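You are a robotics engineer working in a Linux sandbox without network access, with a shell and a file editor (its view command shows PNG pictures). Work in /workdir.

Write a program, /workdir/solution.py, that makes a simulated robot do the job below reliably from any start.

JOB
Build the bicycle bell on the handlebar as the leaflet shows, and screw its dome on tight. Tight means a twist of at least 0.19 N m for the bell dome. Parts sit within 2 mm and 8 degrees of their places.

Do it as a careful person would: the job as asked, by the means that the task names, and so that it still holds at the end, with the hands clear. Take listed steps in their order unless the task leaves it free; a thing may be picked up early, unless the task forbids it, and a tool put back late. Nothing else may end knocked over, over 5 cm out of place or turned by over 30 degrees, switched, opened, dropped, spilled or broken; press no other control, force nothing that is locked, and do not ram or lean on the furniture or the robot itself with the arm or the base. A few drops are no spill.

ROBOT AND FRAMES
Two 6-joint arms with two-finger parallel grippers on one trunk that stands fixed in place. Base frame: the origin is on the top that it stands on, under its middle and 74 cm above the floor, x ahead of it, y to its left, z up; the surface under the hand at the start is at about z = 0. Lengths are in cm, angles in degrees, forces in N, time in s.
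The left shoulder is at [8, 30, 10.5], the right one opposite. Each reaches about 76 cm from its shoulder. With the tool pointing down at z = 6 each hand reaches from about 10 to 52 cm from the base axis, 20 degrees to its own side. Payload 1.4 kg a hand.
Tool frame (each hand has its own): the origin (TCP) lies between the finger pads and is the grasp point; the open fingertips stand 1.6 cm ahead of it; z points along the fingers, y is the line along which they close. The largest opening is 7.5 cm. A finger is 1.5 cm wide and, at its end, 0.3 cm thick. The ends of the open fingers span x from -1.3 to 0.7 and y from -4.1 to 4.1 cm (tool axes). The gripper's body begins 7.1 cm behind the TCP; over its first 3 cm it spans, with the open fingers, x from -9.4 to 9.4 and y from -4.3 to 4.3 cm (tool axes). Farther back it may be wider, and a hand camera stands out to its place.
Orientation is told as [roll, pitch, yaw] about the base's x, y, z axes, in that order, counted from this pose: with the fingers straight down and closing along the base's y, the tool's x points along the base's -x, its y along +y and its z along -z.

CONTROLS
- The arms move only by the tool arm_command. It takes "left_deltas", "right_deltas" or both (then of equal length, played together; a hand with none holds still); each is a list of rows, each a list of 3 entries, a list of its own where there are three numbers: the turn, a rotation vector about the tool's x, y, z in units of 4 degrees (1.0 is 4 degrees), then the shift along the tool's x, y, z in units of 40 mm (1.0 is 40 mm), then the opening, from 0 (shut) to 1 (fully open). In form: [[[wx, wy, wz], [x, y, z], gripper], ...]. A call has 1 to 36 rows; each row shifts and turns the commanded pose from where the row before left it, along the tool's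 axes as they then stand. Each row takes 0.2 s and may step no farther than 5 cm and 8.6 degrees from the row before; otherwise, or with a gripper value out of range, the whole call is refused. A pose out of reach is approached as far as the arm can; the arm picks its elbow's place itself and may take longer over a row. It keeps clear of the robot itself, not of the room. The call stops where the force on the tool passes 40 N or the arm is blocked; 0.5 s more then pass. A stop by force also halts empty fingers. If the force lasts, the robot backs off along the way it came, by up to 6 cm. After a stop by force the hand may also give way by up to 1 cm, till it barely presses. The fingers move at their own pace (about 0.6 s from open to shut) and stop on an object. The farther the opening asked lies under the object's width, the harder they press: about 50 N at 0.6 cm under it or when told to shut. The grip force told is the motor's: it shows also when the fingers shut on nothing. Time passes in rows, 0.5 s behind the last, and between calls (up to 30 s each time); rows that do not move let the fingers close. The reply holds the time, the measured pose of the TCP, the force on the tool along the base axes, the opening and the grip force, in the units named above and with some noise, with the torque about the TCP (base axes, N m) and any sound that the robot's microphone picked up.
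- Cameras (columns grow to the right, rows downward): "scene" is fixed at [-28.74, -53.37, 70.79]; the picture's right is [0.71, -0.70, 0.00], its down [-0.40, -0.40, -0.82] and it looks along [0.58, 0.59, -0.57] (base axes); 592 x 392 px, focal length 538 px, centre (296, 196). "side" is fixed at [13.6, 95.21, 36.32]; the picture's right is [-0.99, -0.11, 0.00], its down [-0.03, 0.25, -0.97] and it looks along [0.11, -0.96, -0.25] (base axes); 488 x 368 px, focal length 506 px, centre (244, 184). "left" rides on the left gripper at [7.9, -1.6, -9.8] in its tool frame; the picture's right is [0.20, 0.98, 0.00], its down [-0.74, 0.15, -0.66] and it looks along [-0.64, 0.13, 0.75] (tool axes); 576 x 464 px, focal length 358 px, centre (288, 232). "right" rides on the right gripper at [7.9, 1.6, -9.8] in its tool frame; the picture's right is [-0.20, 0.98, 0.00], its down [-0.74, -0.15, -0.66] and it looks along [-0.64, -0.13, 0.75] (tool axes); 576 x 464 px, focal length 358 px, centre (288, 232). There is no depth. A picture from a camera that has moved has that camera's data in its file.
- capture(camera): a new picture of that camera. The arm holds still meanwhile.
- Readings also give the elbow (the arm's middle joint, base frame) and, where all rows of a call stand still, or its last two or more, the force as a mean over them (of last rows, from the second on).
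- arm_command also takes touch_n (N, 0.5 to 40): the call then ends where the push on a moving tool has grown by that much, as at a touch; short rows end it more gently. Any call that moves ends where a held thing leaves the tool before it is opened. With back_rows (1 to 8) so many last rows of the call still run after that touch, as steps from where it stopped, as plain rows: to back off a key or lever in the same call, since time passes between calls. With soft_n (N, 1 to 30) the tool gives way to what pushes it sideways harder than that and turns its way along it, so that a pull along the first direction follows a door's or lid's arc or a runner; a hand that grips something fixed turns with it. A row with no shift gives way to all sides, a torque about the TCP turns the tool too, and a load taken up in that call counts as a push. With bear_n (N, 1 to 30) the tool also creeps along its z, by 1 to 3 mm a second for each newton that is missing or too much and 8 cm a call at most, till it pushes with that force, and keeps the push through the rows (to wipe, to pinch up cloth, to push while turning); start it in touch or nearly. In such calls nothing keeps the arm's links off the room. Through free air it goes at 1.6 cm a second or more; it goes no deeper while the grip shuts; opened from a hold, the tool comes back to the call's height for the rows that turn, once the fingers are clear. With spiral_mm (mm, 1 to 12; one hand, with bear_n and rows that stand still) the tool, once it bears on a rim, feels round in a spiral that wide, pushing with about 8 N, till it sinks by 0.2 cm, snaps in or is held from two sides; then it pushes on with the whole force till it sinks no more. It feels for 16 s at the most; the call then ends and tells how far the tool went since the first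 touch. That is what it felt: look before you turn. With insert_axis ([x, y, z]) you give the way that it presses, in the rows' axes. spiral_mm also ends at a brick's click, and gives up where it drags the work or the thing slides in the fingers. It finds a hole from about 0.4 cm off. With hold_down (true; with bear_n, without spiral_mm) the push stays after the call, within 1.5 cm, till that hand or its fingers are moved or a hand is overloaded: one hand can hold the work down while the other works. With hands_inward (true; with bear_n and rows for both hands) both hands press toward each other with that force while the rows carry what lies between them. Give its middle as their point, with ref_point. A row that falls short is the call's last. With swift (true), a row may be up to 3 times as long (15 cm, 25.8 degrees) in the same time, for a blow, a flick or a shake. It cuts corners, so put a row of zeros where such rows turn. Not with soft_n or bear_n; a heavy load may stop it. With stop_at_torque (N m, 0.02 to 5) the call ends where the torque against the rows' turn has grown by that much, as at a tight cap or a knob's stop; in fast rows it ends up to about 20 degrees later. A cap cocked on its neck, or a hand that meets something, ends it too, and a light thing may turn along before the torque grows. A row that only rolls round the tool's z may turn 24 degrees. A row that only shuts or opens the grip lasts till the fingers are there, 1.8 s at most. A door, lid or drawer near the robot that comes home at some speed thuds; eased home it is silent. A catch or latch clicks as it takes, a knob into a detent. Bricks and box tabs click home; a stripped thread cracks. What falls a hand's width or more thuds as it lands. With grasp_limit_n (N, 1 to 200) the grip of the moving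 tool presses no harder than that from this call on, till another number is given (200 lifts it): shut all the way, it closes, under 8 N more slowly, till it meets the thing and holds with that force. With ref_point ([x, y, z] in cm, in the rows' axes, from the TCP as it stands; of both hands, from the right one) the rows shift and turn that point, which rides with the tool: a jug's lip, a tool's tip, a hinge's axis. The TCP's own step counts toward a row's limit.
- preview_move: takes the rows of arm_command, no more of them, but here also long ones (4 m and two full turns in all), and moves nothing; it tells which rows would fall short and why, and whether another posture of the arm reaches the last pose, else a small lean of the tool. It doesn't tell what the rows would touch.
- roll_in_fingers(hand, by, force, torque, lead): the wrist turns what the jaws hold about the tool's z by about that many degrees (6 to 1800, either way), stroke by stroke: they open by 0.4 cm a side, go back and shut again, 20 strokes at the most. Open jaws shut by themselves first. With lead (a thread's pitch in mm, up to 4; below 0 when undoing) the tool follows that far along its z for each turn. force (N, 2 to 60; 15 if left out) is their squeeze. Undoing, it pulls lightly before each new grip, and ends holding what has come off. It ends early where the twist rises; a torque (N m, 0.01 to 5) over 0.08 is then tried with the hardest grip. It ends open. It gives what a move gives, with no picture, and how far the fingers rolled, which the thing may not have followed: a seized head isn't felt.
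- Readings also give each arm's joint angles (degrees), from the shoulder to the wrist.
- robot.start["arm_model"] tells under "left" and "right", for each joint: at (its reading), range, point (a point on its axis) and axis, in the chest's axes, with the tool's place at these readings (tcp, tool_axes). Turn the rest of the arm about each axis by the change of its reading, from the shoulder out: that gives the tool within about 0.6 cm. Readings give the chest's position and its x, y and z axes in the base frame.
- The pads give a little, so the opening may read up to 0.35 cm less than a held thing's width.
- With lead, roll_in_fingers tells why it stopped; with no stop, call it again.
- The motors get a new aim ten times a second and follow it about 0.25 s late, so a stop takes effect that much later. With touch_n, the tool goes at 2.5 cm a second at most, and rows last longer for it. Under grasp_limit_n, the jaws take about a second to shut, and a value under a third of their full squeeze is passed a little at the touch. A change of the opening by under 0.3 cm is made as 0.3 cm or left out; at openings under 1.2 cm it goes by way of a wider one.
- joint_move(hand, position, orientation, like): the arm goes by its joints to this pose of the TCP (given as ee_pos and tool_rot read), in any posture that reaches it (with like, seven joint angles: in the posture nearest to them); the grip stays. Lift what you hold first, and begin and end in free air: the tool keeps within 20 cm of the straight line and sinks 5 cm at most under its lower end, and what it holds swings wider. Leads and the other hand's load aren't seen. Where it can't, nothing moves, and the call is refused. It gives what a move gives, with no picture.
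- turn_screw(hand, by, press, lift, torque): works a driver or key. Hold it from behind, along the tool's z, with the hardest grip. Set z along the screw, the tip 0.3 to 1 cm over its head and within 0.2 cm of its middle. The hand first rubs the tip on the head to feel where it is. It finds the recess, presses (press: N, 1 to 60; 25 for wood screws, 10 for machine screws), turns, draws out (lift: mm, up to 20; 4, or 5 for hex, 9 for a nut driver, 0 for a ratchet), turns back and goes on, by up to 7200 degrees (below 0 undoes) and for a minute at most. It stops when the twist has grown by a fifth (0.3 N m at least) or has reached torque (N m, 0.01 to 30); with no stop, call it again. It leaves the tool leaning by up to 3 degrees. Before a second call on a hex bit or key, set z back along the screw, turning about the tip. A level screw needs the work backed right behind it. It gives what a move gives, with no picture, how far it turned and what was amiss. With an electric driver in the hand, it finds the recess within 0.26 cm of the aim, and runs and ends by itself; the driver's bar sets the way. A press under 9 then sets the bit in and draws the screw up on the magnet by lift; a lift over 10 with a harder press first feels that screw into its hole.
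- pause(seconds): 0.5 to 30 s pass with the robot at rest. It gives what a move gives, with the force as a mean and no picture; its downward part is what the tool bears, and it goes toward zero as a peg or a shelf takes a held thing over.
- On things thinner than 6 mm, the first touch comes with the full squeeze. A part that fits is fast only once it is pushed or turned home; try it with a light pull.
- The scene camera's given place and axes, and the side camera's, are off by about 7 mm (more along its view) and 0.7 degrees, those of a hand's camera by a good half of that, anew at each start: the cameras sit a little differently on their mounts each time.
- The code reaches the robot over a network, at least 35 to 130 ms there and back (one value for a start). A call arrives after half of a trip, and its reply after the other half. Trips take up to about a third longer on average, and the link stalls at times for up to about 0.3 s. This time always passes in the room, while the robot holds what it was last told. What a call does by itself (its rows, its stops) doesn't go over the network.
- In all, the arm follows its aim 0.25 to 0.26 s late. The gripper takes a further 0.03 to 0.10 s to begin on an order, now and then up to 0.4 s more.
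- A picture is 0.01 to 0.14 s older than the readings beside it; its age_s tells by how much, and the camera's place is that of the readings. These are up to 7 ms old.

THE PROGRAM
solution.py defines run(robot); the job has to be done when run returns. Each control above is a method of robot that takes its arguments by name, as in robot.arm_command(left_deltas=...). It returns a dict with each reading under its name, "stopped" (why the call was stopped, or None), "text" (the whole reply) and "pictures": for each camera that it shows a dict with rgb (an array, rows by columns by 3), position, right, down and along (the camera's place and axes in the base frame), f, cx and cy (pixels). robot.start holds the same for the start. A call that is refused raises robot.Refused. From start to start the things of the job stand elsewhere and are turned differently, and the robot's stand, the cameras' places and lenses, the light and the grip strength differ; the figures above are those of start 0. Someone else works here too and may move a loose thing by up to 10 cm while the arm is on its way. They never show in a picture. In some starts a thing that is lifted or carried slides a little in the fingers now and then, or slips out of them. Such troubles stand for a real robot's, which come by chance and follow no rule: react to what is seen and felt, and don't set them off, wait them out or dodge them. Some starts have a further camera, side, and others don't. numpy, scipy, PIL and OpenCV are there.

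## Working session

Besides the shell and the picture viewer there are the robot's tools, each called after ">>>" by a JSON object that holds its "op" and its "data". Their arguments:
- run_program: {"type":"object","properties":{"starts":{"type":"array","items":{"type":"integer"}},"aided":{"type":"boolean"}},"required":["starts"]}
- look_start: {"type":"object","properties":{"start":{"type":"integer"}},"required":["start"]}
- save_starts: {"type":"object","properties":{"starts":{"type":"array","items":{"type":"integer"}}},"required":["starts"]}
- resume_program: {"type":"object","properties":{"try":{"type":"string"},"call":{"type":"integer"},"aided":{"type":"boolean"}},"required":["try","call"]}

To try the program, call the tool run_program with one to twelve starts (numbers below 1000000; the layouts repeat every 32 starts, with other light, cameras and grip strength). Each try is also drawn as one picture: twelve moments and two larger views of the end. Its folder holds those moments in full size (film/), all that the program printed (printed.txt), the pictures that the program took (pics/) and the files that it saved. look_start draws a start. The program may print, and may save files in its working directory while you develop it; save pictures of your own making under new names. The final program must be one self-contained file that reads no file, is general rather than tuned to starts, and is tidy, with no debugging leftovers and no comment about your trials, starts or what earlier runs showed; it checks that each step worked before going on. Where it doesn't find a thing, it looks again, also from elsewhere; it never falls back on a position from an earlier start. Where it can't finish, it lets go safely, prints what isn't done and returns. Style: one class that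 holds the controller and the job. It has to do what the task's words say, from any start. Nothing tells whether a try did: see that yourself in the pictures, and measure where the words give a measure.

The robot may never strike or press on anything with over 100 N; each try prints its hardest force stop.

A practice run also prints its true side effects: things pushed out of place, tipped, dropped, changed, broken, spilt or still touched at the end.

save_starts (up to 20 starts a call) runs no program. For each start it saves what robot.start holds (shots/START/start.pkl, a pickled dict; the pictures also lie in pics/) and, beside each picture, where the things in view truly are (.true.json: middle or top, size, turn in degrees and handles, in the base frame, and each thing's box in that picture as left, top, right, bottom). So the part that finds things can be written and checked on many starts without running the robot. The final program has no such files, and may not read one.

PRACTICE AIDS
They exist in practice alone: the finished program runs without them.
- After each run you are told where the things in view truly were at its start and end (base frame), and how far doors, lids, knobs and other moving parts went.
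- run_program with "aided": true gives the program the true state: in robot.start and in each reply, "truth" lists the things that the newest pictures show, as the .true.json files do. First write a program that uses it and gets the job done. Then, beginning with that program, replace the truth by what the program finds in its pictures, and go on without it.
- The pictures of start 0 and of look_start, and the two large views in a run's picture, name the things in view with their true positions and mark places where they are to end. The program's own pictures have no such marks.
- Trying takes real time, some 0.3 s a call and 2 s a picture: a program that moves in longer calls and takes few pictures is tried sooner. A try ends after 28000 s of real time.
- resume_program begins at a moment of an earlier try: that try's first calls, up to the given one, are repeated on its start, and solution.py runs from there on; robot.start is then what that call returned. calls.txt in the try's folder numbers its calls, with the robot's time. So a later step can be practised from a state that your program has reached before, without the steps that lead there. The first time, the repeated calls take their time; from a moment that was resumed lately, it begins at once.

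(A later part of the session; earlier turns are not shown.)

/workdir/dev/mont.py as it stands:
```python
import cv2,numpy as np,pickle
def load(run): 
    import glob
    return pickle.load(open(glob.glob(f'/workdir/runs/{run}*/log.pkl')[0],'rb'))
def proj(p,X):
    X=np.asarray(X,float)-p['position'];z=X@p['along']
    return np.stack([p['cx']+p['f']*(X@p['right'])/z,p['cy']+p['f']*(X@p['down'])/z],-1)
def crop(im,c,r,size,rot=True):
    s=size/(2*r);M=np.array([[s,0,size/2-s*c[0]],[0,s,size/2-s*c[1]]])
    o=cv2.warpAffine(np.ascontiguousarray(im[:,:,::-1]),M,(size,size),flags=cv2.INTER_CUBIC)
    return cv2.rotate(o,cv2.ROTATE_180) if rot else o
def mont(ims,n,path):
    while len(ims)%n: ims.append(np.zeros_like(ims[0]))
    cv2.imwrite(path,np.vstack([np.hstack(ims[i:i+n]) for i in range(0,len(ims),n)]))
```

>>> {"op": "run_program", "data": {"starts": [742,743,744,745,746,747,748,749,750,751,752,753]}}

```text
start 742: the program ran to its end; ended at 632 s after 474 calls; force stops 0; side effects: none; picture: runs/056_start742/film.png
truly, at the start (base frame, cm): thumb lever middle [18.5, 6.8, 0.7], turned 120.0 degrees; gear middle [35.7, 15.1, 2.0], turned -96.0 degrees; bridge middle [29.1, 8.2, 2.2], turned -96.0 degrees; bell dome middle [49.5, -27.6, 1.3], turned -26.0 degrees; bell parts board middle [32.3, 11.4, 1.1], turned -96.0 degrees; bell leaflet middle [53.7, 10.8, 13.3], turned -81.0 degrees; blue plug middle [20.2, 65.0, 0.8], turned 0.0 degrees
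truly, at the end (base frame, cm): thumb lever middle [28.1, -16.8, 7.9], turned -91.0 degrees; gear middle [30.5, -14.6, 7.6], turned -154.0 degrees; bridge middle [29.5, -15.6, 8.3], turned -137.0 degrees; striker middle [30.5, -16.0, 8.4], turned 90.0 degrees; bell dome middle [30.5, -16.0, 9.1], turned 10.0 degrees; bell parts board middle [32.3, 11.4, 1.1], turned -96.0 degrees; blue plug middle [20.2, 65.0, 0.8], turned 0.0 degrees; white plug middle [11.2, 65.1, 0.6], turned 0.0 degrees; bell leaflet middle [53.7, 10.8, 13.3], turned -81.0 degrees
The bell is built; the twist on its dome was read as 0.40 N m.

start 743: the program ran to its end; ended at 748 s after 461 calls; force stops 0; side effects: none; picture: runs/056_start743/film.png
truly, at the start (base frame, cm): thumb lever middle [21.9, 23.9, 1.9], turned -26.0 degrees; gear middle [30.5, 21.7, 2.0], turned -93.0 degrees; bridge middle [24.3, 14.5, 2.2], turned -93.0 degrees; striker middle [26.9, -12.3, 0.7], turned 39.0 degrees; bell dome middle [30.9, -34.3, 1.3], turned -24.0 degrees; bell leaflet middle [58.5, 21.7, 13.3], turned -83.0 degrees; bell parts board middle [27.3, 17.8, 1.1], turned -93.0 degrees
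truly, at the end (base frame, cm): thumb lever middle [28.1, -6.8, 7.9], turned -90.0 degrees; gear middle [30.5, -4.6, 7.6], turned 86.0 degrees; bridge middle [29.6, -5.5, 8.3], turned 43.0 degrees; striker middle [30.5, -6.0, 8.4], turned 89.0 degrees; bell dome middle [30.5, -6.0, 9.1], turned -128.0 degrees; bell parts board middle [27.2, 17.9, 1.1], turned -93.0 degrees; bell leaflet middle [58.5, 21.7, 13.3], turned -83.0 degrees; blue plug middle [20.2, 75.0, 0.8], turned 0.0 degrees
The bell is built; the twist on its dome was read as 0.42 N m.

start 744: the program ran to its end; ended at 607 s after 415 calls; force stops 0; side effects: none; picture: runs/056_start744/film.png
truly, at the start (base frame, cm): thumb lever middle [24.2, -12.8, 0.7], turned -52.0 degrees; gear middle [26.6, 25.2, 2.0], turned -83.0 degrees; bridge middle [21.7, 17.1, 2.2], turned -83.0 degrees; striker middle [29.4, 8.2, 0.7], turned -11.0 degrees; bell dome middle [15.4, -17.8, 1.3], turned 44.0 degrees; bell leaflet middle [57.6, 22.7, 13.3], turned -101.0 degrees; bell parts board middle [24.1, 20.9, 1.1], turned -83.0 degrees
truly, at the end (base frame, cm): thumb lever middle [28.1, -6.8, 7.9], turned -90.0 degrees; gear middle [30.5, -4.7, 7.6], turned 78.0 degrees; bridge middle [29.6, -5.6, 8.3], turned -137.0 degrees; striker middle [30.4, -6.0, 8.4], turned -90.0 degrees; bell dome middle [30.5, -6.0, 9.1], turned -162.0 degrees; bell parts board middle [24.1, 20.9, 1.1], turned -83.0 degrees; bell leaflet middle [57.6, 22.7, 13.3], turned -101.0 degrees; blue plug middle [20.2, 75.0, 0.8], turned 0.0 degrees; white plug middle [11.2, 75.1, 0.6], turned 0.0 degrees
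The bell is built; the twist on its dome was read as 0.41 N m.

start 745: the program ran to its end; ended at 1325 s after 748 calls; force stops 0; side effects: none; picture: runs/056_start745/film.png
truly, at the start (base frame, cm): thumb lever middle [37.1, -1.9, 0.7], turned -112.0 degrees; gear middle [20.8, 17.8, 2.0], turned -99.0 degrees; bridge middle [13.9, 11.3, 2.2], turned -99.0 degrees; striker middle [14.4, 24.2, 0.8], turned -88.0 degrees; bell dome middle [19.1, -0.8, 1.3], turned 41.0 degrees; bell leaflet middle [56.4, 11.0, 13.3], turned -74.0 degrees; bell parts board middle [17.3, 14.3, 1.1], turned -99.0 degrees
truly, at the end (base frame, cm): thumb lever middle [28.1, -11.8, 7.9], turned -90.0 degrees; gear middle [30.5, -9.7, 7.6], turned -82.0 degrees; bridge middle [29.6, -10.5, 8.3], turned -138.0 degrees; striker middle [30.5, -11.0, 8.4], turned 90.0 degrees; bell dome middle [30.5, -11.0, 9.1], turned 62.0 degrees; bell parts board middle [16.5, 13.4, 1.1], turned -98.0 degrees; bell leaflet middle [56.4, 11.0, 13.3], turned -74.0 degrees
The bell is built; the twist on its dome was read as 0.42 N m.

start 746: the program ran to its end; ended at 647 s after 375 calls; force stops 0; side effects: none; picture: runs/056_start746/film.png
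truly, at the start (base frame, cm): thumb lever middle [10.0, 16.2, 0.7], turned -137.0 degrees; gear middle [25.3, 21.1, 2.0], turned -79.0 degrees; bridge middle [21.1, 12.6, 2.2], turned -79.0 degrees; striker middle [29.9, 27.8, 0.7], turned -166.0 degrees; bell dome middle [35.4, -16.0, 1.3], turned -92.0 degrees; bell leaflet middle [47.4, 24.2, 13.3], turned -89.0 degrees; bell parts board middle [23.2, 16.6, 1.1], turned -79.0 degrees
truly, at the end (base frame, cm): thumb lever middle [18.1, -6.8, 7.9], turned -90.0 degrees; gear middle [20.5, -4.7, 7.6], turned 162.0 degrees; bridge middle [19.5, -5.5, 8.3], turned 43.0 degrees; striker middle [20.5, -6.0, 8.4], turned -90.0 degrees; bell dome middle [20.5, -6.0, 9.1], turned 163.0 degrees; bell parts board middle [23.2, 16.6, 1.1], turned -79.0 degrees; bell leaflet middle [47.4, 24.2, 13.3], turned -89.0 degrees; blue plug middle [10.2, 75.0, 0.8], turned 0.0 degrees
The bell is built; the twist on its dome was read as 0.42 N m.

start 747: the program ran to its end; ended at 961 s after 617 calls; force stops 0; side effects: none; picture: runs/056_start747/film.png
truly, at the start (base frame, cm): thumb lever middle [21.6, 8.4, 0.7], turned -119.0 degrees; gear middle [39.3, 26.1, 2.0], turned -84.0 degrees; bridge middle [34.4, 18.0, 2.2], turned -84.0 degrees; striker middle [38.0, 35.2, 0.7], turned 175.0 degrees; bell dome middle [28.6, -20.9, 1.3], turned 54.0 degrees; bell parts board middle [36.7, 21.8, 1.1], turned -84.0 degrees; bell leaflet middle [59.4, 13.8, 13.3], turned -94.0 degrees
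truly, at the end (base frame, cm): thumb lever middle [28.1, -1.8, 7.9], turned -89.0 degrees; gear middle [30.5, 0.4, 7.6], turned -120.0 degrees; bridge middle [29.6, -0.5, 8.3], turned 44.0 degrees; striker middle [30.4, -1.0, 8.4], turned 92.0 degrees; bell dome middle [30.5, -1.0, 9.1], turned 131.0 degrees; bell parts board middle [36.7, 21.8, 1.1], turned -83.0 degrees; bell leaflet middle [59.4, 13.8, 13.3], turned -94.0 degrees
The bell is built; the twist on its dome was read as 0.40 N m.

start 748: the program ran to its end; ended at 684 s after 477 calls; force stops 0; side effects: none; picture: runs/056_start748/film.png
truly, at the start (base frame, cm): thumb lever middle [41.6, 0.5, 0.7], turned 22.0 degrees; gear middle [21.8, 18.1, 2.0], turned -109.0 degrees; bridge middle [13.9, 12.9, 2.2], turned -109.0 degrees; striker middle [41.0, 25.2, 0.7], turned -160.0 degrees; bell dome middle [20.1, -22.1, 1.3], turned 126.0 degrees; bell leaflet middle [62.1, 14.8, 13.3], turned -88.0 degrees; bell parts board middle [17.7, 15.3, 1.1], turned -109.0 degrees
truly, at the end (base frame, cm): thumb lever middle [28.1, -6.8, 7.9], turned -89.0 degrees; gear middle [30.5, -4.6, 7.6], turned -93.0 degrees; bridge middle [29.6, -5.5, 8.3], turned -137.0 degrees; striker middle [30.5, -6.0, 8.4], turned -90.0 degrees; bell dome middle [30.5, -6.0, 9.1], turned 113.0 degrees; bell parts board middle [17.7, 15.3, 1.1], turned -109.0 degrees; blue plug middle [20.2, 75.0, 0.8], turned 0.0 degrees; bell leaflet middle [62.1, 14.8, 13.3], turned -88.0 degrees
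The bell is built; the twist on its dome was read as 0.42 N m.

start 749: the program ran to its end; ended at 13611 s after 5538 calls; force stops 0; side effects: none; picture: runs/056_start749/film.png
truly, at the start (base frame, cm): thumb lever middle [42.3, 39.3, 0.7], turned -11.0 degrees; gear middle [54.1, 25.3, 2.0], turned -160.0 degrees; bridge middle [45.0, 28.1, 2.2], turned -160.0 degrees; striker middle [46.4, 9.9, 0.7], turned 94.0 degrees; bell dome middle [7.2, 6.7, 1.3], turned -21.0 degrees; bell parts board middle [49.3, 26.7, 1.1], turned -160.0 degrees; bell leaflet middle [69.2, 7.3, 13.3], turned -139.0 degrees
truly, at the end (base frame, cm): thumb lever middle [29.3, 10.7, 7.9], turned -135.0 degrees; gear middle [32.4, 10.5, 7.6], turned -148.0 degrees; bridge middle [31.1, 10.5, 8.2], turned 178.0 degrees; striker middle [30.0, 10.5, 8.9], turned 53.0 degrees; bell dome middle [7.2, 6.7, 1.3], turned -21.0 degrees; bell parts board middle [49.2, 26.8, 1.1], turned -159.0 degrees
Stopped: the bridge is nowhere to be seen. Still to do: fit the bridge, fit the striker, fit the dome.

start 750: the program ran to its end; ended at 619 s after 424 calls; force stops 0; side effects: none; picture: runs/056_start750/film.png
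truly, at the start (base frame, cm): thumb lever middle [40.5, 7.8, 0.7], turned -150.0 degrees; gear middle [31.8, 22.4, 2.0], turned -120.0 degrees; bridge middle [23.1, 18.7, 2.2], turned -120.0 degrees; striker middle [25.7, 0.4, 0.7], turned 23.0 degrees; bell dome middle [22.3, -14.5, 1.3], turned -40.0 degrees; bell parts board middle [27.3, 20.4, 1.1], turned -120.0 degrees; bell leaflet middle [61.8, 8.5, 13.3], turned -88.0 degrees
truly, at the end (base frame, cm): thumb lever middle [28.1, -6.8, 7.9], turned -89.0 degrees; gear middle [30.5, -4.6, 7.6], turned -138.0 degrees; bridge middle [29.6, -5.5, 8.3], turned -137.0 degrees; striker middle [30.5, -6.0, 8.4], turned 91.0 degrees; bell dome middle [30.5, -6.0, 9.1], turned -22.0 degrees; bell parts board middle [27.2, 20.4, 1.1], turned -120.0 degrees; blue plug middle [20.2, 75.0, 0.8], turned 0.0 degrees
The bell is built; the twist on its dome was read as 0.39 N m.

start 751: the program ran to its end; ended at 733 s after 501 calls; force stops 0; side effects: none; picture: runs/056_start751/film.png
truly, at the start (base frame, cm): thumb lever middle [33.7, 3.8, 0.7], turned 56.0 degrees; gear middle [32.7, 16.2, 2.0], turned -85.0 degrees; bridge middle [27.5, 8.2, 2.2], turned -85.0 degrees; striker middle [18.8, -18.9, 0.7], turned -41.0 degrees; bell dome middle [18.5, -8.8, 1.3], turned -76.0 degrees; bell parts board middle [30.0, 12.0, 1.1], turned -85.0 degrees; bell leaflet middle [54.3, 6.4, 13.3], turned -100.0 degrees; blue plug middle [20.2, 65.0, 0.8], turned 0.0 degrees
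truly, at the end (base frame, cm): thumb lever middle [28.1, -16.8, 7.9], turned -88.0 degrees; gear middle [30.5, -14.6, 7.6], turned -142.0 degrees; bridge middle [29.5, -15.5, 8.3], turned -137.0 degrees; striker middle [30.4, -16.0, 8.4], turned 91.0 degrees; bell dome middle [30.5, -16.0, 9.1], turned 107.0 degrees; bell parts board middle [30.0, 12.0, 1.1], turned -85.0 degrees; blue plug middle [20.2, 65.0, 0.8], turned 0.0 degrees; bell leaflet middle [54.3, 6.4, 13.3], turned -100.0 degrees
The bell is built; the twist on its dome was read as 0.43 N m.

start 752: the program ran to its end; ended at 755 s after 459 calls; force stops 0; side effects: none; picture: runs/056_start752/film.png
truly, at the start (base frame, cm): thumb lever middle [22.1, 0.7, 1.3], turned -109.0 degrees; gear middle [24.2, 13.6, 2.0], turned -110.0 degrees; bridge middle [16.1, 8.6, 2.2], turned -110.0 degrees; striker middle [35.2, 17.2, 0.7], turned 144.0 degrees; bell dome middle [25.5, -21.4, 1.3], turned 97.0 degrees; bell leaflet middle [53.3, 10.2, 13.3], turned -93.0 degrees; bell parts board middle [20.0, 10.9, 1.1], turned -110.0 degrees
truly, at the end (base frame, cm): thumb lever middle [28.1, -16.8, 7.9], turned -90.0 degrees; gear middle [30.5, -14.7, 7.6], turned 56.0 degrees; bridge middle [29.5, -15.5, 8.3], turned 42.0 degrees; striker middle [30.5, -16.0, 8.4], turned 90.0 degrees; bell dome middle [30.5, -16.0, 9.1], turned -61.0 degrees; bell parts board middle [19.9, 10.8, 1.1], turned -110.0 degrees; bell leaflet middle [53.3, 10.2, 13.3], turned -93.0 degrees
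The bell is built; the twist on its dome was read as 0.47 N m.

start 753: the program ran to its end; ended at 653 s after 421 calls; force stops 0; side effects: none; picture: runs/056_start753/film.png
truly, at the start (base frame, cm): thumb lever middle [18.1, -1.0, 0.7], turned 127.0 degrees; gear middle [32.6, 21.1, 2.0], turned -96.0 degrees; bridge middle [25.9, 14.3, 2.2], turned -96.0 degrees; striker middle [24.6, -15.6, 0.7], turned 50.0 degrees; bell dome middle [43.6, -27.0, 1.3], turned -28.0 degrees; bell parts board middle [29.1, 17.4, 1.1], turned -96.0 degrees; bell leaflet middle [59.4, 2.9, 13.3], turned -83.0 degrees
truly, at the end (base frame, cm): thumb lever middle [28.1, -11.8, 7.9], turned -89.0 degrees; gear middle [30.5, -9.7, 7.6], turned -132.0 degrees; striker middle [30.5, -11.0, 8.4], turned 90.0 degrees; bell dome middle [30.5, -11.0, 9.1], turned 25.0 degrees; bell parts board middle [29.1, 17.4, 1.1], turned -96.0 degrees
The bell is built; the twist on its dome was read as 0.46 N m.
```

```bash
cd /workdir; cmp solution.py dev/final_056.py && echo same; ls runs/056_start749 runs/056_start749/film; ls runs/056_start749/pics | wc -l; ls runs/056_start749/pics | head -5; cat runs/056_start749/printed.txt; head -5 runs/056_start749/calls.txt; wc -l runs/056_start749/calls.txt
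```

```text
same
runs/056_start749:
calls.txt
film
film.png
pics
printed.txt
solution.py

runs/056_start749/film:
00_0s.png
01_199s.png
02_505s.png
03_1269s.png
04_2393s.png
05_3632s.png
06_4482s.png
07_6114s.png
08_8356s.png
09_10822s.png
10_12023s.png
11_13611s.png
4866
000_left.json
000_left.png
000_right.json
000_right.png
000_scene.json
Stopped: the bridge is nowhere to be seen. Still to do: fit the bridge, fit the striker, fit the dome.
1 1.4 s arm_command
2 2.8 s arm_command
3 5.2 s arm_command
4 8.3 s arm_command
5 8.4 s capture
5538 runs/056_start749/calls.txt
```

View /workdir/runs/056_start749/film.png

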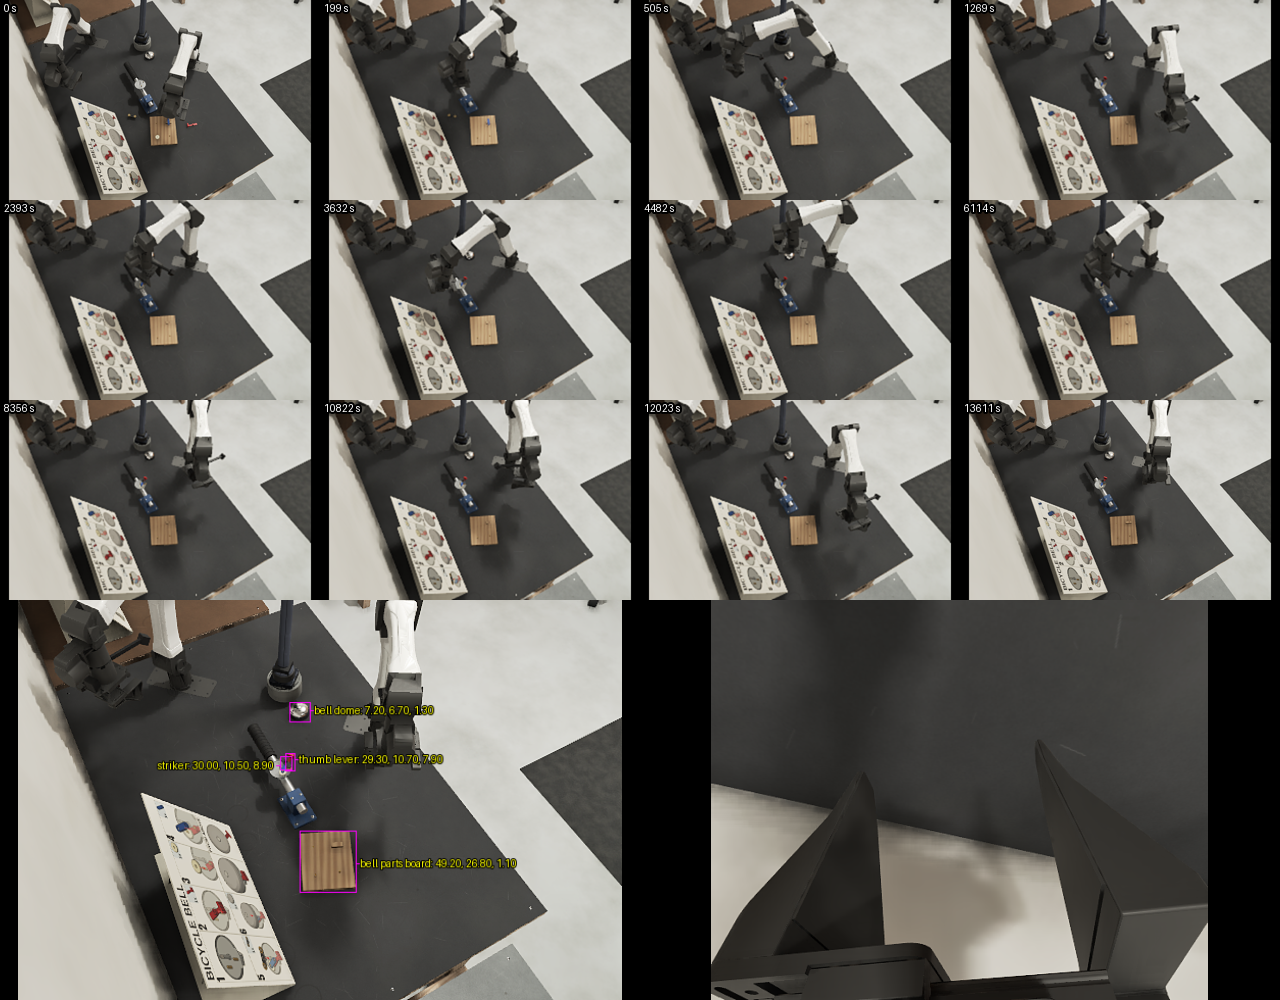

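```bash
cd /workdir; awk '$2>290 && $2<760 && $4=="capture"{printf "%s@%d ",$1,$2}' runs/056_start749/calls.txt; echo; ls runs/056_start749/pics | grep png | sed -n 60,75p | tr '\n' ' '; echo; cat runs/056_start749/pics/$(ls runs/056_start749/pics | grep json | sed -n 70p) | head -c 600; echo; awk '$4=="capture"{n++; if($2>290 && !a){a=n; print "first capture index", n, $1}}' runs/056_start749/calls.txt; cat dev/logged.py
```

```text
224@298 226@300 229@302 238@309 241@312 243@315 245@318 247@320 249@323 251@325 253@332 255@340 257@350 259@355 261@362 263@368 265@372 267@378 269@384 271@391 273@396 275@399 277@405 279@409 281@415 283@423 287@447 289@450 291@454 293@458 295@462 297@469 300@476 302@479 304@483 306@490 308@497 310@504 312@508 315@518 317@523 319@529 321@536 323@540 327@547 330@550 338@557 340@575 342@594 344@613 346@636 348@653 350@664 352@674 354@679 356@684 358@687 360@695 362@701 364@705 366@716 368@726 370@734 372@740 374@748 376@756 
1071_left.png 1073_left.png 1075_left.png 1077_left.png 1079_left.png 1081_left.png 1083_left.png 1085_left.png 1087_left.png 1089_left.png 108_left.png 1091_left.png 1093_left.png 1095_left.png 1097_left.png 1099_left.png 
{"position": [45.15, 22.84, 14.83], "right": [-0.4119, 0.9087, -0.0681], "down": [0.5088, 0.2914, 0.8101], "along": [0.7559, 0.299, -0.5824], "f": 358.3, "cx": 288.0, "cy": 232.0, "age_s": 0.027}
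first capture index 41 224
import pickle,time,cv2,numpy as np
from types import SimpleNamespace as NS
from mont import mont
from geo import overlay
class Logged:
    """dev wrapper: keeps every capture with the reading before it"""
    def __init__(s,r,G=None): s.r=r;s.start=r.start;s.last=r.start;s.log=[];s.Refused=r.Refused;s.tag='';s.truth=None;s.n=0;s.G=G;s.ims=[];s.calls=[]
    def __getattr__(s,name):
        def call(**kw):
            out=getattr(s.r,name)(**kw);s.n+=1
            s.calls.append((name,kw,{k:v for k,v in out.items()}))
            if name=='capture':
                s.truth=out.get('truth');s.rgb=out['pictures'][kw['camera']]['rgb']
            elif name!='preview_move':
                s.last=out;notes=[l for l in out['text'].split('\n') if l.split(':')[0] not in out and l.strip()]
                if notes or out['stopped']: s.say(f'   [{s.n} {name}]','STOP' if 'torque grew' not in str(out['stopped']) else '',out['stopped'],notes)
            return out
        return call
    def say(s,*a):
        print(*a,file=open('log.txt','a'))
        if a[1] in ('TROUBLE','STOP'): print(*a)
    def show(s,pic,things,label):
        G=s.G;placed=[(G['SHAPES'][n] if isinstance(n,str) else n,T) for n,T in things];pts=[]
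        for i,(m,T) in enumerate(placed):
            pts.append((G['edges'](m,T,pic,placed[:i]+placed[i+1:],stride=3).pixels,(0,255,0) if i==0 else (255,0,255)))
        c=G['carry'](things[0][1],placed[0][0].corners).mean(0)
        im=overlay(NS(rgb=((s.rgb/255.)**.7*255).astype(np.uint8)),pts,300,centre=G['project'](pic,c),r=3.8*pic.f/np.linalg.norm(c-pic.T[:3,3]))
        cv2.putText(im,f'{s.n} {label} {things[0][0]}',(3,14),0,.5,(0,255,255));s.ims.append(im)
    def snapshot(s,b): pickle.dump({k:v for k,v in vars(b).items() if k not in('robot','come_over','follow')},open(f'state{s.n}.pkl','wb'))
    def save(s):
        pickle.dump((s.start,s.calls),open('calls.pkl','wb'))
        for k in range(0,len(s.ims),24): mont(s.ims[k:k+24],6,f'show{k//24}.png')

def resumed(robot,G,path):
    r=Logged(robot,G);r.n=int(path.split('state')[-1][:-4]);b=object.__new__(G['BellBuilder']);vars(b).update(pickle.load(open(path,'rb')));b.robot=r
    return b
def _true(s,name,T,pic):
    """aided: (true middle - estimated middle) and the free-depth fit's change of height"""
    G=s.G
    if not s.truth: return ''
    t=[t for t in s.truth if t['name']==dict(lever='thumb lever',dome='bell dome').get(name,name)]
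    if not t: return 'unseen'
    t=t[0];c=G['carry'](T,G['SHAPES'][name].corners)
    f=G['fit'](G['in_hand'](G['SHAPES'][name]),T,pic,[3,8,5,1,.3,1],(5,4,3,2,1.5,1.5,1.5),[],None,pic.tool[:3,:3])
    return f"TRUE dz {(np.mean(t['foot_top_z'])+t['centre'][2])/2-(c[:,2].min()+c[:,2].max())/2:.2f} free {f.T[2,3]-T[2,3]:.2f} tilt {t['tilt']}"
Logged.true=_true
```

```bash
cd /workdir; cat > dev/g43.py <<'E'
import sys,json,glob,cv2,numpy as np
run,P=sys.argv[1],np.array(eval(sys.argv[2]),float); ids=[int(a) for a in sys.argv[3].split(',')]
d=f'/workdir/runs/{run}/'; caps=[l.split() for l in open(d+'calls.txt') if 'capture' in l]
files=sorted((f for f in glob.glob(d+'pics/*.png') if not f.split('/')[-1].startswith('000')),key=lambda f:int(f.split('/')[-1].split('_')[0]))
tiles=[]
for c,f in zip(caps,files):
    if int(c[0]) in ids:
        j=json.load(open(f[:-3]+'json')); v=P-j['position']; z=v@j['along']; u,w=int(j['cx']+j['f']*(v@j['right'])/z),int(j['cy']+j['f']*(v@j['down'])/z); R=int(4.2*j['f']/abs(z))
        im=cv2.imread(f); u,w=np.clip(u,0,575),np.clip(w,0,463); im=cv2.copyMakeBorder(im,R,R,R,R,0)[w:w+2*R,u:u+2*R][::-1,::-1]
        im=cv2.resize(((im/255.)**.7*255).astype(np.uint8),(330,330),interpolation=cv2.INTER_CUBIC); cv2.putText(im,f'{c[0]} {c[1]}s '+f.split('/')[-1],(3,16),0,.5,(0,255,255)); tiles.append(im)
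while len(tiles)%5: tiles.append(0*tiles[0])
cv2.imwrite('/tmp/a.png',np.vstack([np.hstack(tiles[k:k+5]) for k in range(0,len(tiles),5)]))
E
awk '$2>225 && $2<=300 && $4=="capture"{printf "%s@%d ",$1,$2}' runs/056_start749/calls.txt; python dev/g43.py 056_start749 "(31.3,11,8)" $(awk '$2>235 && $2<=375 && $4=="capture"{printf "%s,",$1}' runs/056_start749/calls.txt | sed 's/,$//')
```

```text
168@235 182@249 188@254 196@260 199@263 200@263 202@272 215@288 224@298 
```

View /tmp/a.png

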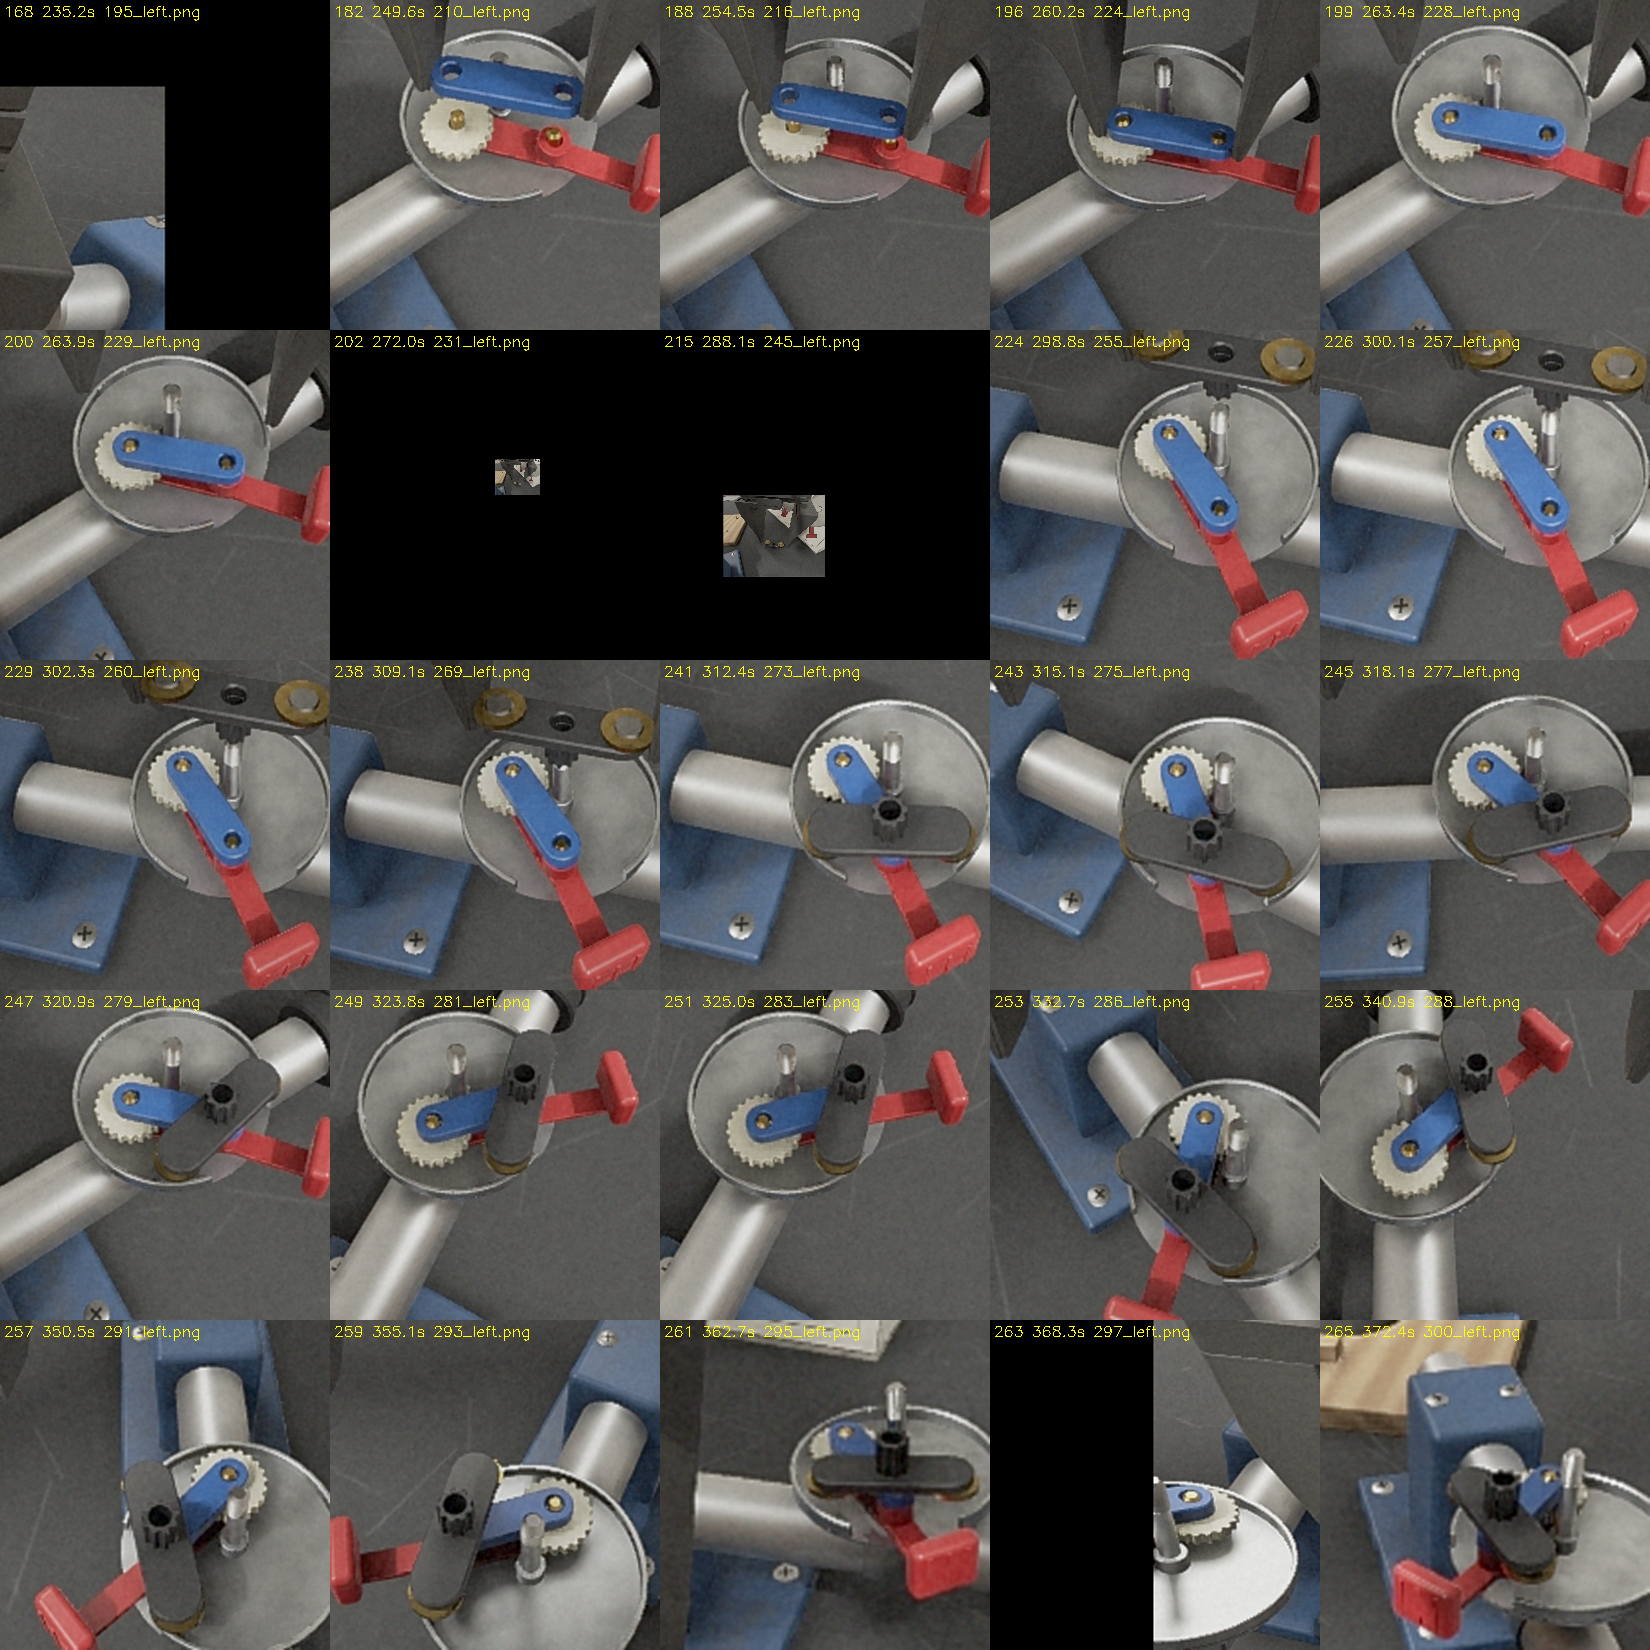

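```bash
cd /workdir; sed -n 200,242p runs/056_start749/calls.txt | awk '{printf "%s@%s%s ",$1,$2,($4=="capture"?"c":"")}'; echo; for f in 231 245 255 257 260 269 273; do python -c "
import json;j=json.load(open('runs/056_start749/pics/${f}_left.json'));print($f,j['position'],j['along'])"; done; python - <<'E'
import cv2,numpy as np
d='/workdir/runs/056_start749/pics/'
t=[cv2.resize(((cv2.imread(d+f'{n}_left.png')[::-1,::-1][110:370,150:410]/255.)**.7*255).astype(np.uint8),(560,560),interpolation=cv2.INTER_CUBIC) for n in (231,245,255,260,269,273)]
cv2.imwrite('/tmp/a.png',np.vstack([np.hstack(t[:3]),np.hstack(t[3:])]))
E
grep -n "^PARTS" -A14 dev/p4_arm.py; grep -n "striker" dev/p2_shapes.py dev/p4_arm.py
```

```text
200@263.9c 201@272.0 202@272.0c 203@278.8 204@279.5 205@280.7 206@281.4 207@282.2 208@282.9 209@283.7 210@284.4 211@285.2 212@286.0 213@286.7 214@288.1 215@288.1c 216@289.1 217@289.9 218@290.6 219@291.4 220@292.3 221@293.9 222@297.8 223@298.7 224@298.8c 225@300.1 226@300.1c 227@301.5 228@302.3 229@302.3c 230@303.7 231@304.5 232@305.2 233@306.0 234@306.8 235@307.5 236@308.3 237@309.0 238@309.1c 239@310.6 240@312.4 241@312.4c 242@315.1 
231 [36.78, 7.53, 14.72] [0.7524, 0.1542, -0.6405]
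245 [37.26, 7.54, 11.51] [0.7452, 0.1631, -0.6466]
255 [23.77, 14.72, 21.51] [0.626, -0.4595, -0.63]
257 [23.59, 14.72, 21.6] [0.6232, -0.4519, -0.6383]
260 [23.67, 14.59, 21.81] [0.6124, -0.4434, -0.6546]
269 [23.73, 14.49, 20.77] [0.6126, -0.4404, -0.6563]
273 [23.57, 14.67, 24.02] [0.6083, -0.4366, -0.6629]
180:PARTS = {
181-    'lever': NS(
182-        seat=pose(Z * (PIN_LINE + 180), [*LEVER_PIN, 0]), entry=PIN_TOP, match=.3, alike=(0,), grasps=grasps(
183-            'lever', (.89, (0, 0, .62), .24, ANY_YAW, STEEP[::2]), (1.68, (2.57, -.18, .7), .3, (-4, 176), ROUND),
184-            *[(.59, (2.57, y - .18, .85), .15, (86, 266), ROUND) for y in (-.5, .5)])),
185-    'gear': NS(
186-        seat=pose(shift=[*GEAR_PIN, 0]), entry=PIN_TOP, match=.45, alike=ANY_YAW, grasps=grasps(
187-            'gear', (1.86, (0, 0, .65), .35, (0,), STEEP), (1.86, (0, 0, .62), .2, (0,), ROUND),
188-            (.78, (0, 0, .2), .15, (0,), ROUND))),
189-    'bridge': NS(
190-        seat=pose(Z * PIN_LINE, [*(LEVER_PIN + GEAR_PIN) / 2, .8]), entry=PIN_TOP, match=.6, alike=BOTH_WAYS,
191-        grasps=grasps('bridge', (3.52, (0, 0, .3), .2, (90,), STEEP), (3.52, (0, 0, .21), .15, (90,), ROUND),
192-                      (.92, (0, 0, .3), .2, (0,), STEEP), (.92, (1.1, 0, .21), .15, BOTH_WAYS, ROUND))),
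193-    'striker': NS(
194-        seat=pose(Z * 90, [0, 0, .4]), entry=POST_TOP, match=.42, alike=BOTH_WAYS, grasps=grasps(
dev/p2_shapes.py:47:def striker_shape():
dev/p2_shapes.py:97:    'bridge': bridge_shape(), 'striker': striker_shape(), 'dome': dome_shape(),
dev/p2_shapes.py:112:    'striker': NS(paint='brass', area=(.02, 3), anchor=(1.52, 0, 1.3), span=.8, yaws=360,
dev/p2_shapes.py:120:    """How well a part's edges have to match in this pose; upside down, the striker is as grey as the table."""
dev/p2_shapes.py:121:    return LOOKS[name].match * (.75 if name == 'striker' and T[2, 2] < -.5 else 1)
dev/p4_arm.py:176:TURNING = ('lever', 'striker')  # these spin on their pins, and have to point a certain way
dev/p4_arm.py:193:    'striker': NS(
dev/p4_arm.py:195:            'striker', (4.29, (0, 0, 1.29), .55, (90,), STEEP), (4.29, (0, 0, 1.25), .25, (90,), ROUND),
```

View /tmp/a.png

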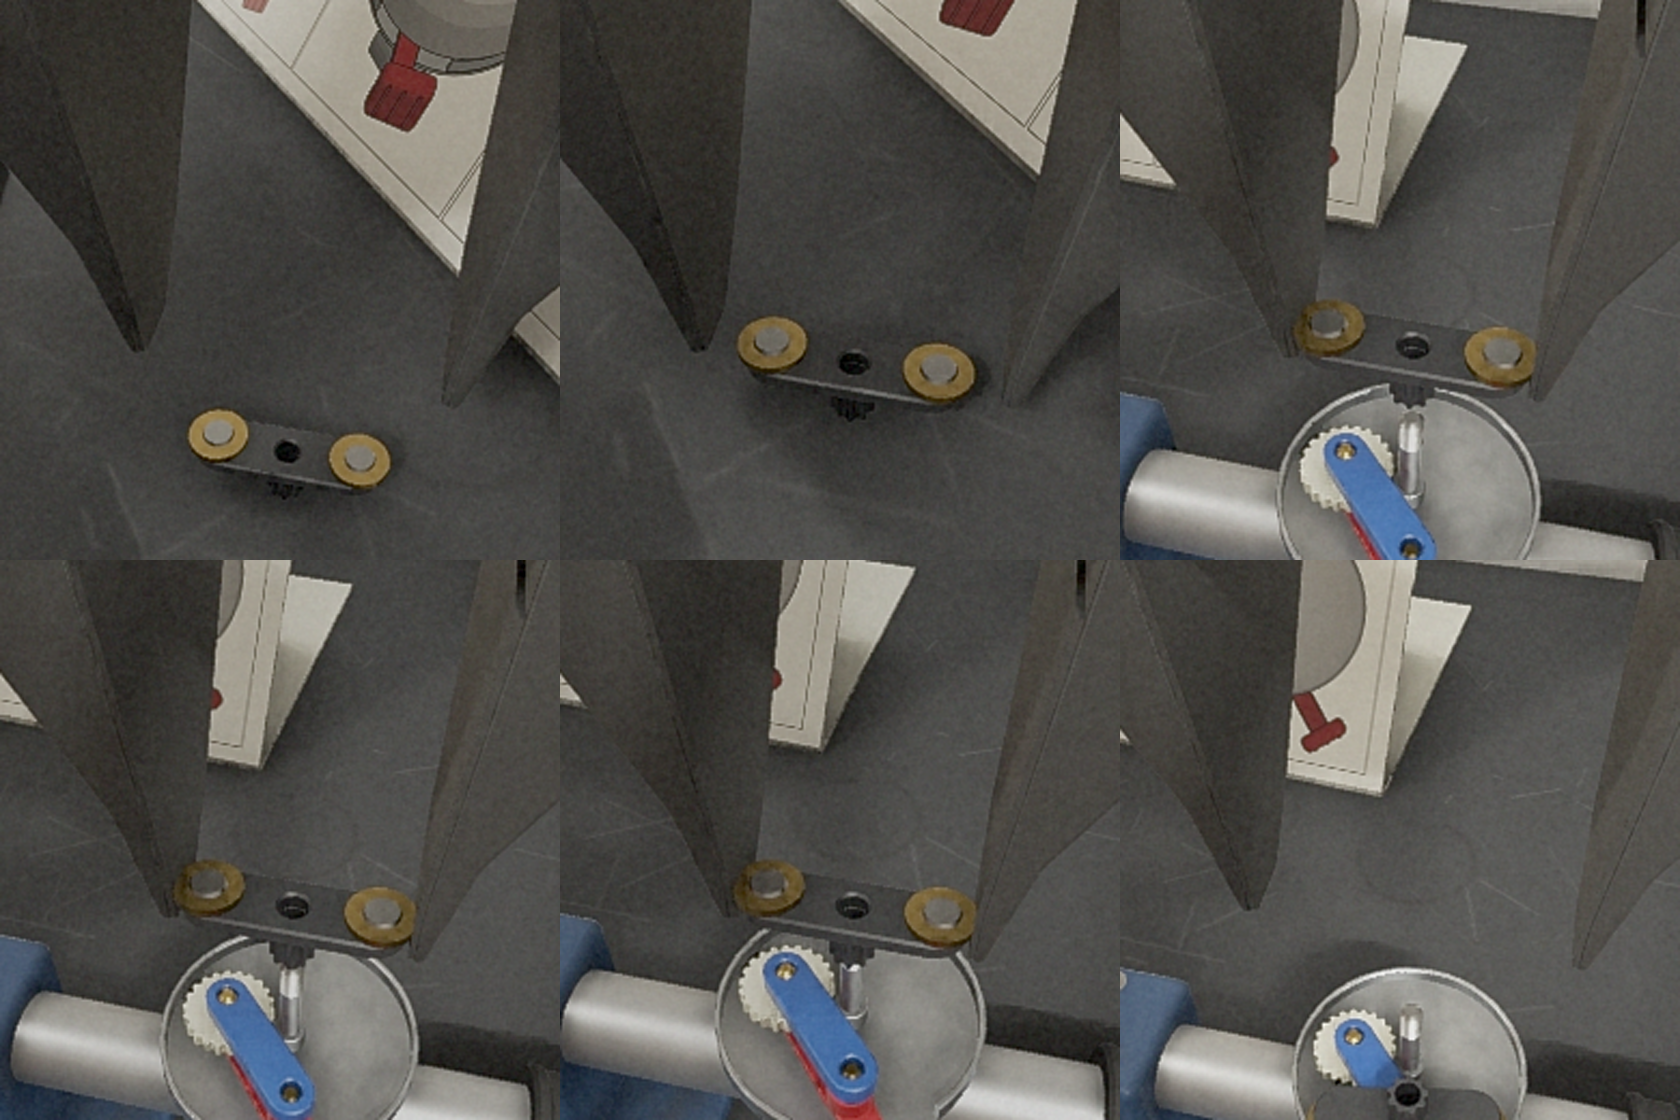

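>>> {"op": "save_starts", "data": {"starts": [749]}}

```text
shots/749: start.pkl, pics/000_scene.true.json, pics/000_right.true.json, pics/000_left.true.json, pics/000_side.true.json
```

```bash
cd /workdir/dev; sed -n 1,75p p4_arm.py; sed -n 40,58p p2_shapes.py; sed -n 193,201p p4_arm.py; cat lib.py
```

```text
# ----------------------------------------------------------------------------------------------- arms

HANDS = ('left', 'right')
JOINTS = [0, 1, 3, 4, 5, 6]  # the readings list a third joint that this arm doesn't have
DOWN = pose([0, 180, 0])  # the tool pointing down, closing along y
TIP = 1.6  # from the TCP to the fingertips
WIDEST = 7.5
RISE = .8  # how far a hand goes straight up from a grasp before it draws back along its fingers


def read_tool(reading, hand):
    turn = Rotation.from_euler('xyz', reading[hand + '_tool_rot'], degrees=True).as_rotvec(degrees=True)
    return pose(turn, reading[hand + '_ee_pos']) @ DOWN


def partner(hand):
    return HANDS[hand == 'left']


def arm_model(start, hand):
    told = start['arm_model'][hand]
    chest = pose(shift=start['chest position'])
    chest[:3, :3] = np.transpose(start['chest axes'])
    home = pose(Rotation.from_matrix(np.transpose(told['tool_axes'])).as_rotvec(degrees=True), told['tcp'])
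    points, lens = carry(chest, np.array(told['point'])[JOINTS]), picture(start['pictures'][hand])
    return NS(at=np.array(told['at'])[JOINTS], limits=np.array(told['range'])[JOINTS], home=chest @ home,
              points=points, axes=unit(np.array(told['axis'])[JOINTS] @ chest[:3, :3].T), foot=points[0] * [1, 1, 0],
              offsets=np.zeros(6), drift=np.eye(4), lens=lens, tinge=tinge_of(start['pictures'][hand]),
              mount=inv(read_tool(start, hand)) @ lens.T, opening=WIDEST, held=None, parked=False, balks=[])


def forward(arm, q):
    """The tool's pose at these joint angles, how a degree of each joint nudges it, and the joints' places."""
    T, axes, points = np.eye(4), [], []
    for i, (axis, point) in enumerate(zip(arm.axes, arm.points)):
        T = T @ pose(shift=point) @ pose(np.multiply.outer(q[..., i] - arm.at[i], axis)) @ pose(shift=-point)
        axes.append(T[..., :3, :3] @ axis)
        points.append(carry(T, point))
    T, axes = T @ arm.home, np.stack(axes, -1)
    levers = T[..., :3, 3:] - np.stack(points, -1)
    return T, np.concatenate([axes, np.radians(np.cross(axes, levers, axis=-2))], -2), points


def body_room(arm, T, shoulder, elbow):
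    """How far the hand and its camera, taken as two balls, keep from the arms' bases, the upper arm and the trunk."""
    spine = [(shoulder - Z * drop, 0) for drop in (2, 5, 8)]
    spine += [(shoulder + share * (elbow - shoulder), 1.8) for share in (.15, .3, .45, .6, .75)]
    spine += [(arm.foot * [1, -1, 1] + Z * z, -1.2) for z in (2, 5.5, 9)]
    spine += [([1.7 - .59 * z, 0, z], 0) for z in range(0, 24, 4)]
    balls = (carry(T, [-3.4, 0, -5.9]), 12.4), (carry(T, arm.mount[:3, 3] - 2 * Z), 8.6)
    return np.min([norm(middle - point, axis=-1) - radius + slimmer
                   for (middle, radius), (point, slimmer) in product(balls, spine)], 0)


def inverse(arm, T):
    """Joint angles for these tool poses, elbow up, and how many degrees the arm has to spare there.

    It has none in a posture at which it has balked before.
    """
    q = np.tile(arm.at, T.shape[:-2] + (1,))
    bearing = heading(carry(T, [-4.4, 0, -12]) - arm.foot)
    q[..., 0] = bearing * arm.axes[0, 2]
    q[..., 5] = wrap(heading(T[..., :3, 1]) - 90 - bearing) * np.sign(arm.axes[5, 2])
    scale = np.array([.3, .3, .3, 1, 1, 1])
    for _ in range(12):
        reached, J, points = forward(arm, q)
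        miss, J = gap(T, reached) * scale, J * scale[:, None]
        Jt = np.swapaxes(J, -1, -2)
        step = np.linalg.solve(Jt @ J + 1e-4 * np.eye(6), Jt @ miss[..., None])[..., 0]
        q = q + step / np.maximum(np.abs(step).max(-1, keepdims=True) / 30, 1)
    q[..., 5] = wrap(q[..., 5])
    read = q - arm.offsets
    spare = np.minimum(read - arm.limits[:, 0], arm.limits[:, 1] - read).min(-1)

def bridge_shape():
    """Its edges are rounded, so that only its outline and its holes show clearly."""
    layers = [(oblong(1.76 - cut, .46 - cut, .46 - cut), z) for cut, z in ((.03, 0), (0, .03), (0, .4), (.03, .43))]
    return shape(loft(layers, 'blue'), *[bore(.22, 0, .43, (x, 0)) for x in (-1.3, 1.3)])


def striker_shape():
    weights = [body for x in (-1.52, 1.52) for body in (disc(.625, 1.23, 1.35, 'brass', (x, 0), trust=2.),
                                                        disc(.29, 1.35, 1.44, 'plain', (x, 0)))]
    return shape(prism(oblong(1.985, .58, .58), .96, 1.16, 'plain'), disc(.39, 0, .96, 'plain'),
                 bore(.255, 0, 1.16), *weights)


def dome_shape():
    def profile(count):
        return [(DOME_RADIUS, 0), *(arc(1, 0, 81, count) ** .74 * [DOME_RADIUS, 1.7] + [0, .87])]

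    return shape(lathe(profile(4), 'plain', trust=0., step=1), lathe(profile(22), 'plain', kind='mirror', step=.25),
    'striker': NS(
        seat=pose(Z * 90, [0, 0, .4]), entry=POST_TOP, match=.42, alike=BOTH_WAYS, grasps=grasps(
            'striker', (4.29, (0, 0, 1.29), .55, (90,), STEEP), (4.29, (0, 0, 1.25), .25, (90,), ROUND),
            (1.16, (0, 0, 1.06), .3, (0,), ROUND), (1.25, (1.52, 0, 1.2), .3, (-25, 0, 25, 155, 180, 205), ROUND),
            (.78, (0, 0, .15), .25, range(0, 180, 45), ROUND))),
    'dome': NS(
        seat=pose(shift=[0, 0, .8]), entry=1.25, match=.2, alike=ANY_YAW, grasps=grasps(
            'dome', (2 * DOME_RADIUS, (0, 0, .9), .5, (0,), (0,)), (2 * DOME_RADIUS, (0, 0, .5), .3, (0,), ROUND))),
}
import sys,pickle,glob,time
sys.path.insert(0,'/workdir/dev')
for _f in sorted(glob.glob('/workdir/dev/p[0-9]_*.py')): exec(compile(open(_f).read(),_f,'exec'))
from mont import load,mont
from geo import overlay
from truth import truth,start
np.set_printoptions(linewidth=200,suppress=True,precision=2)
```

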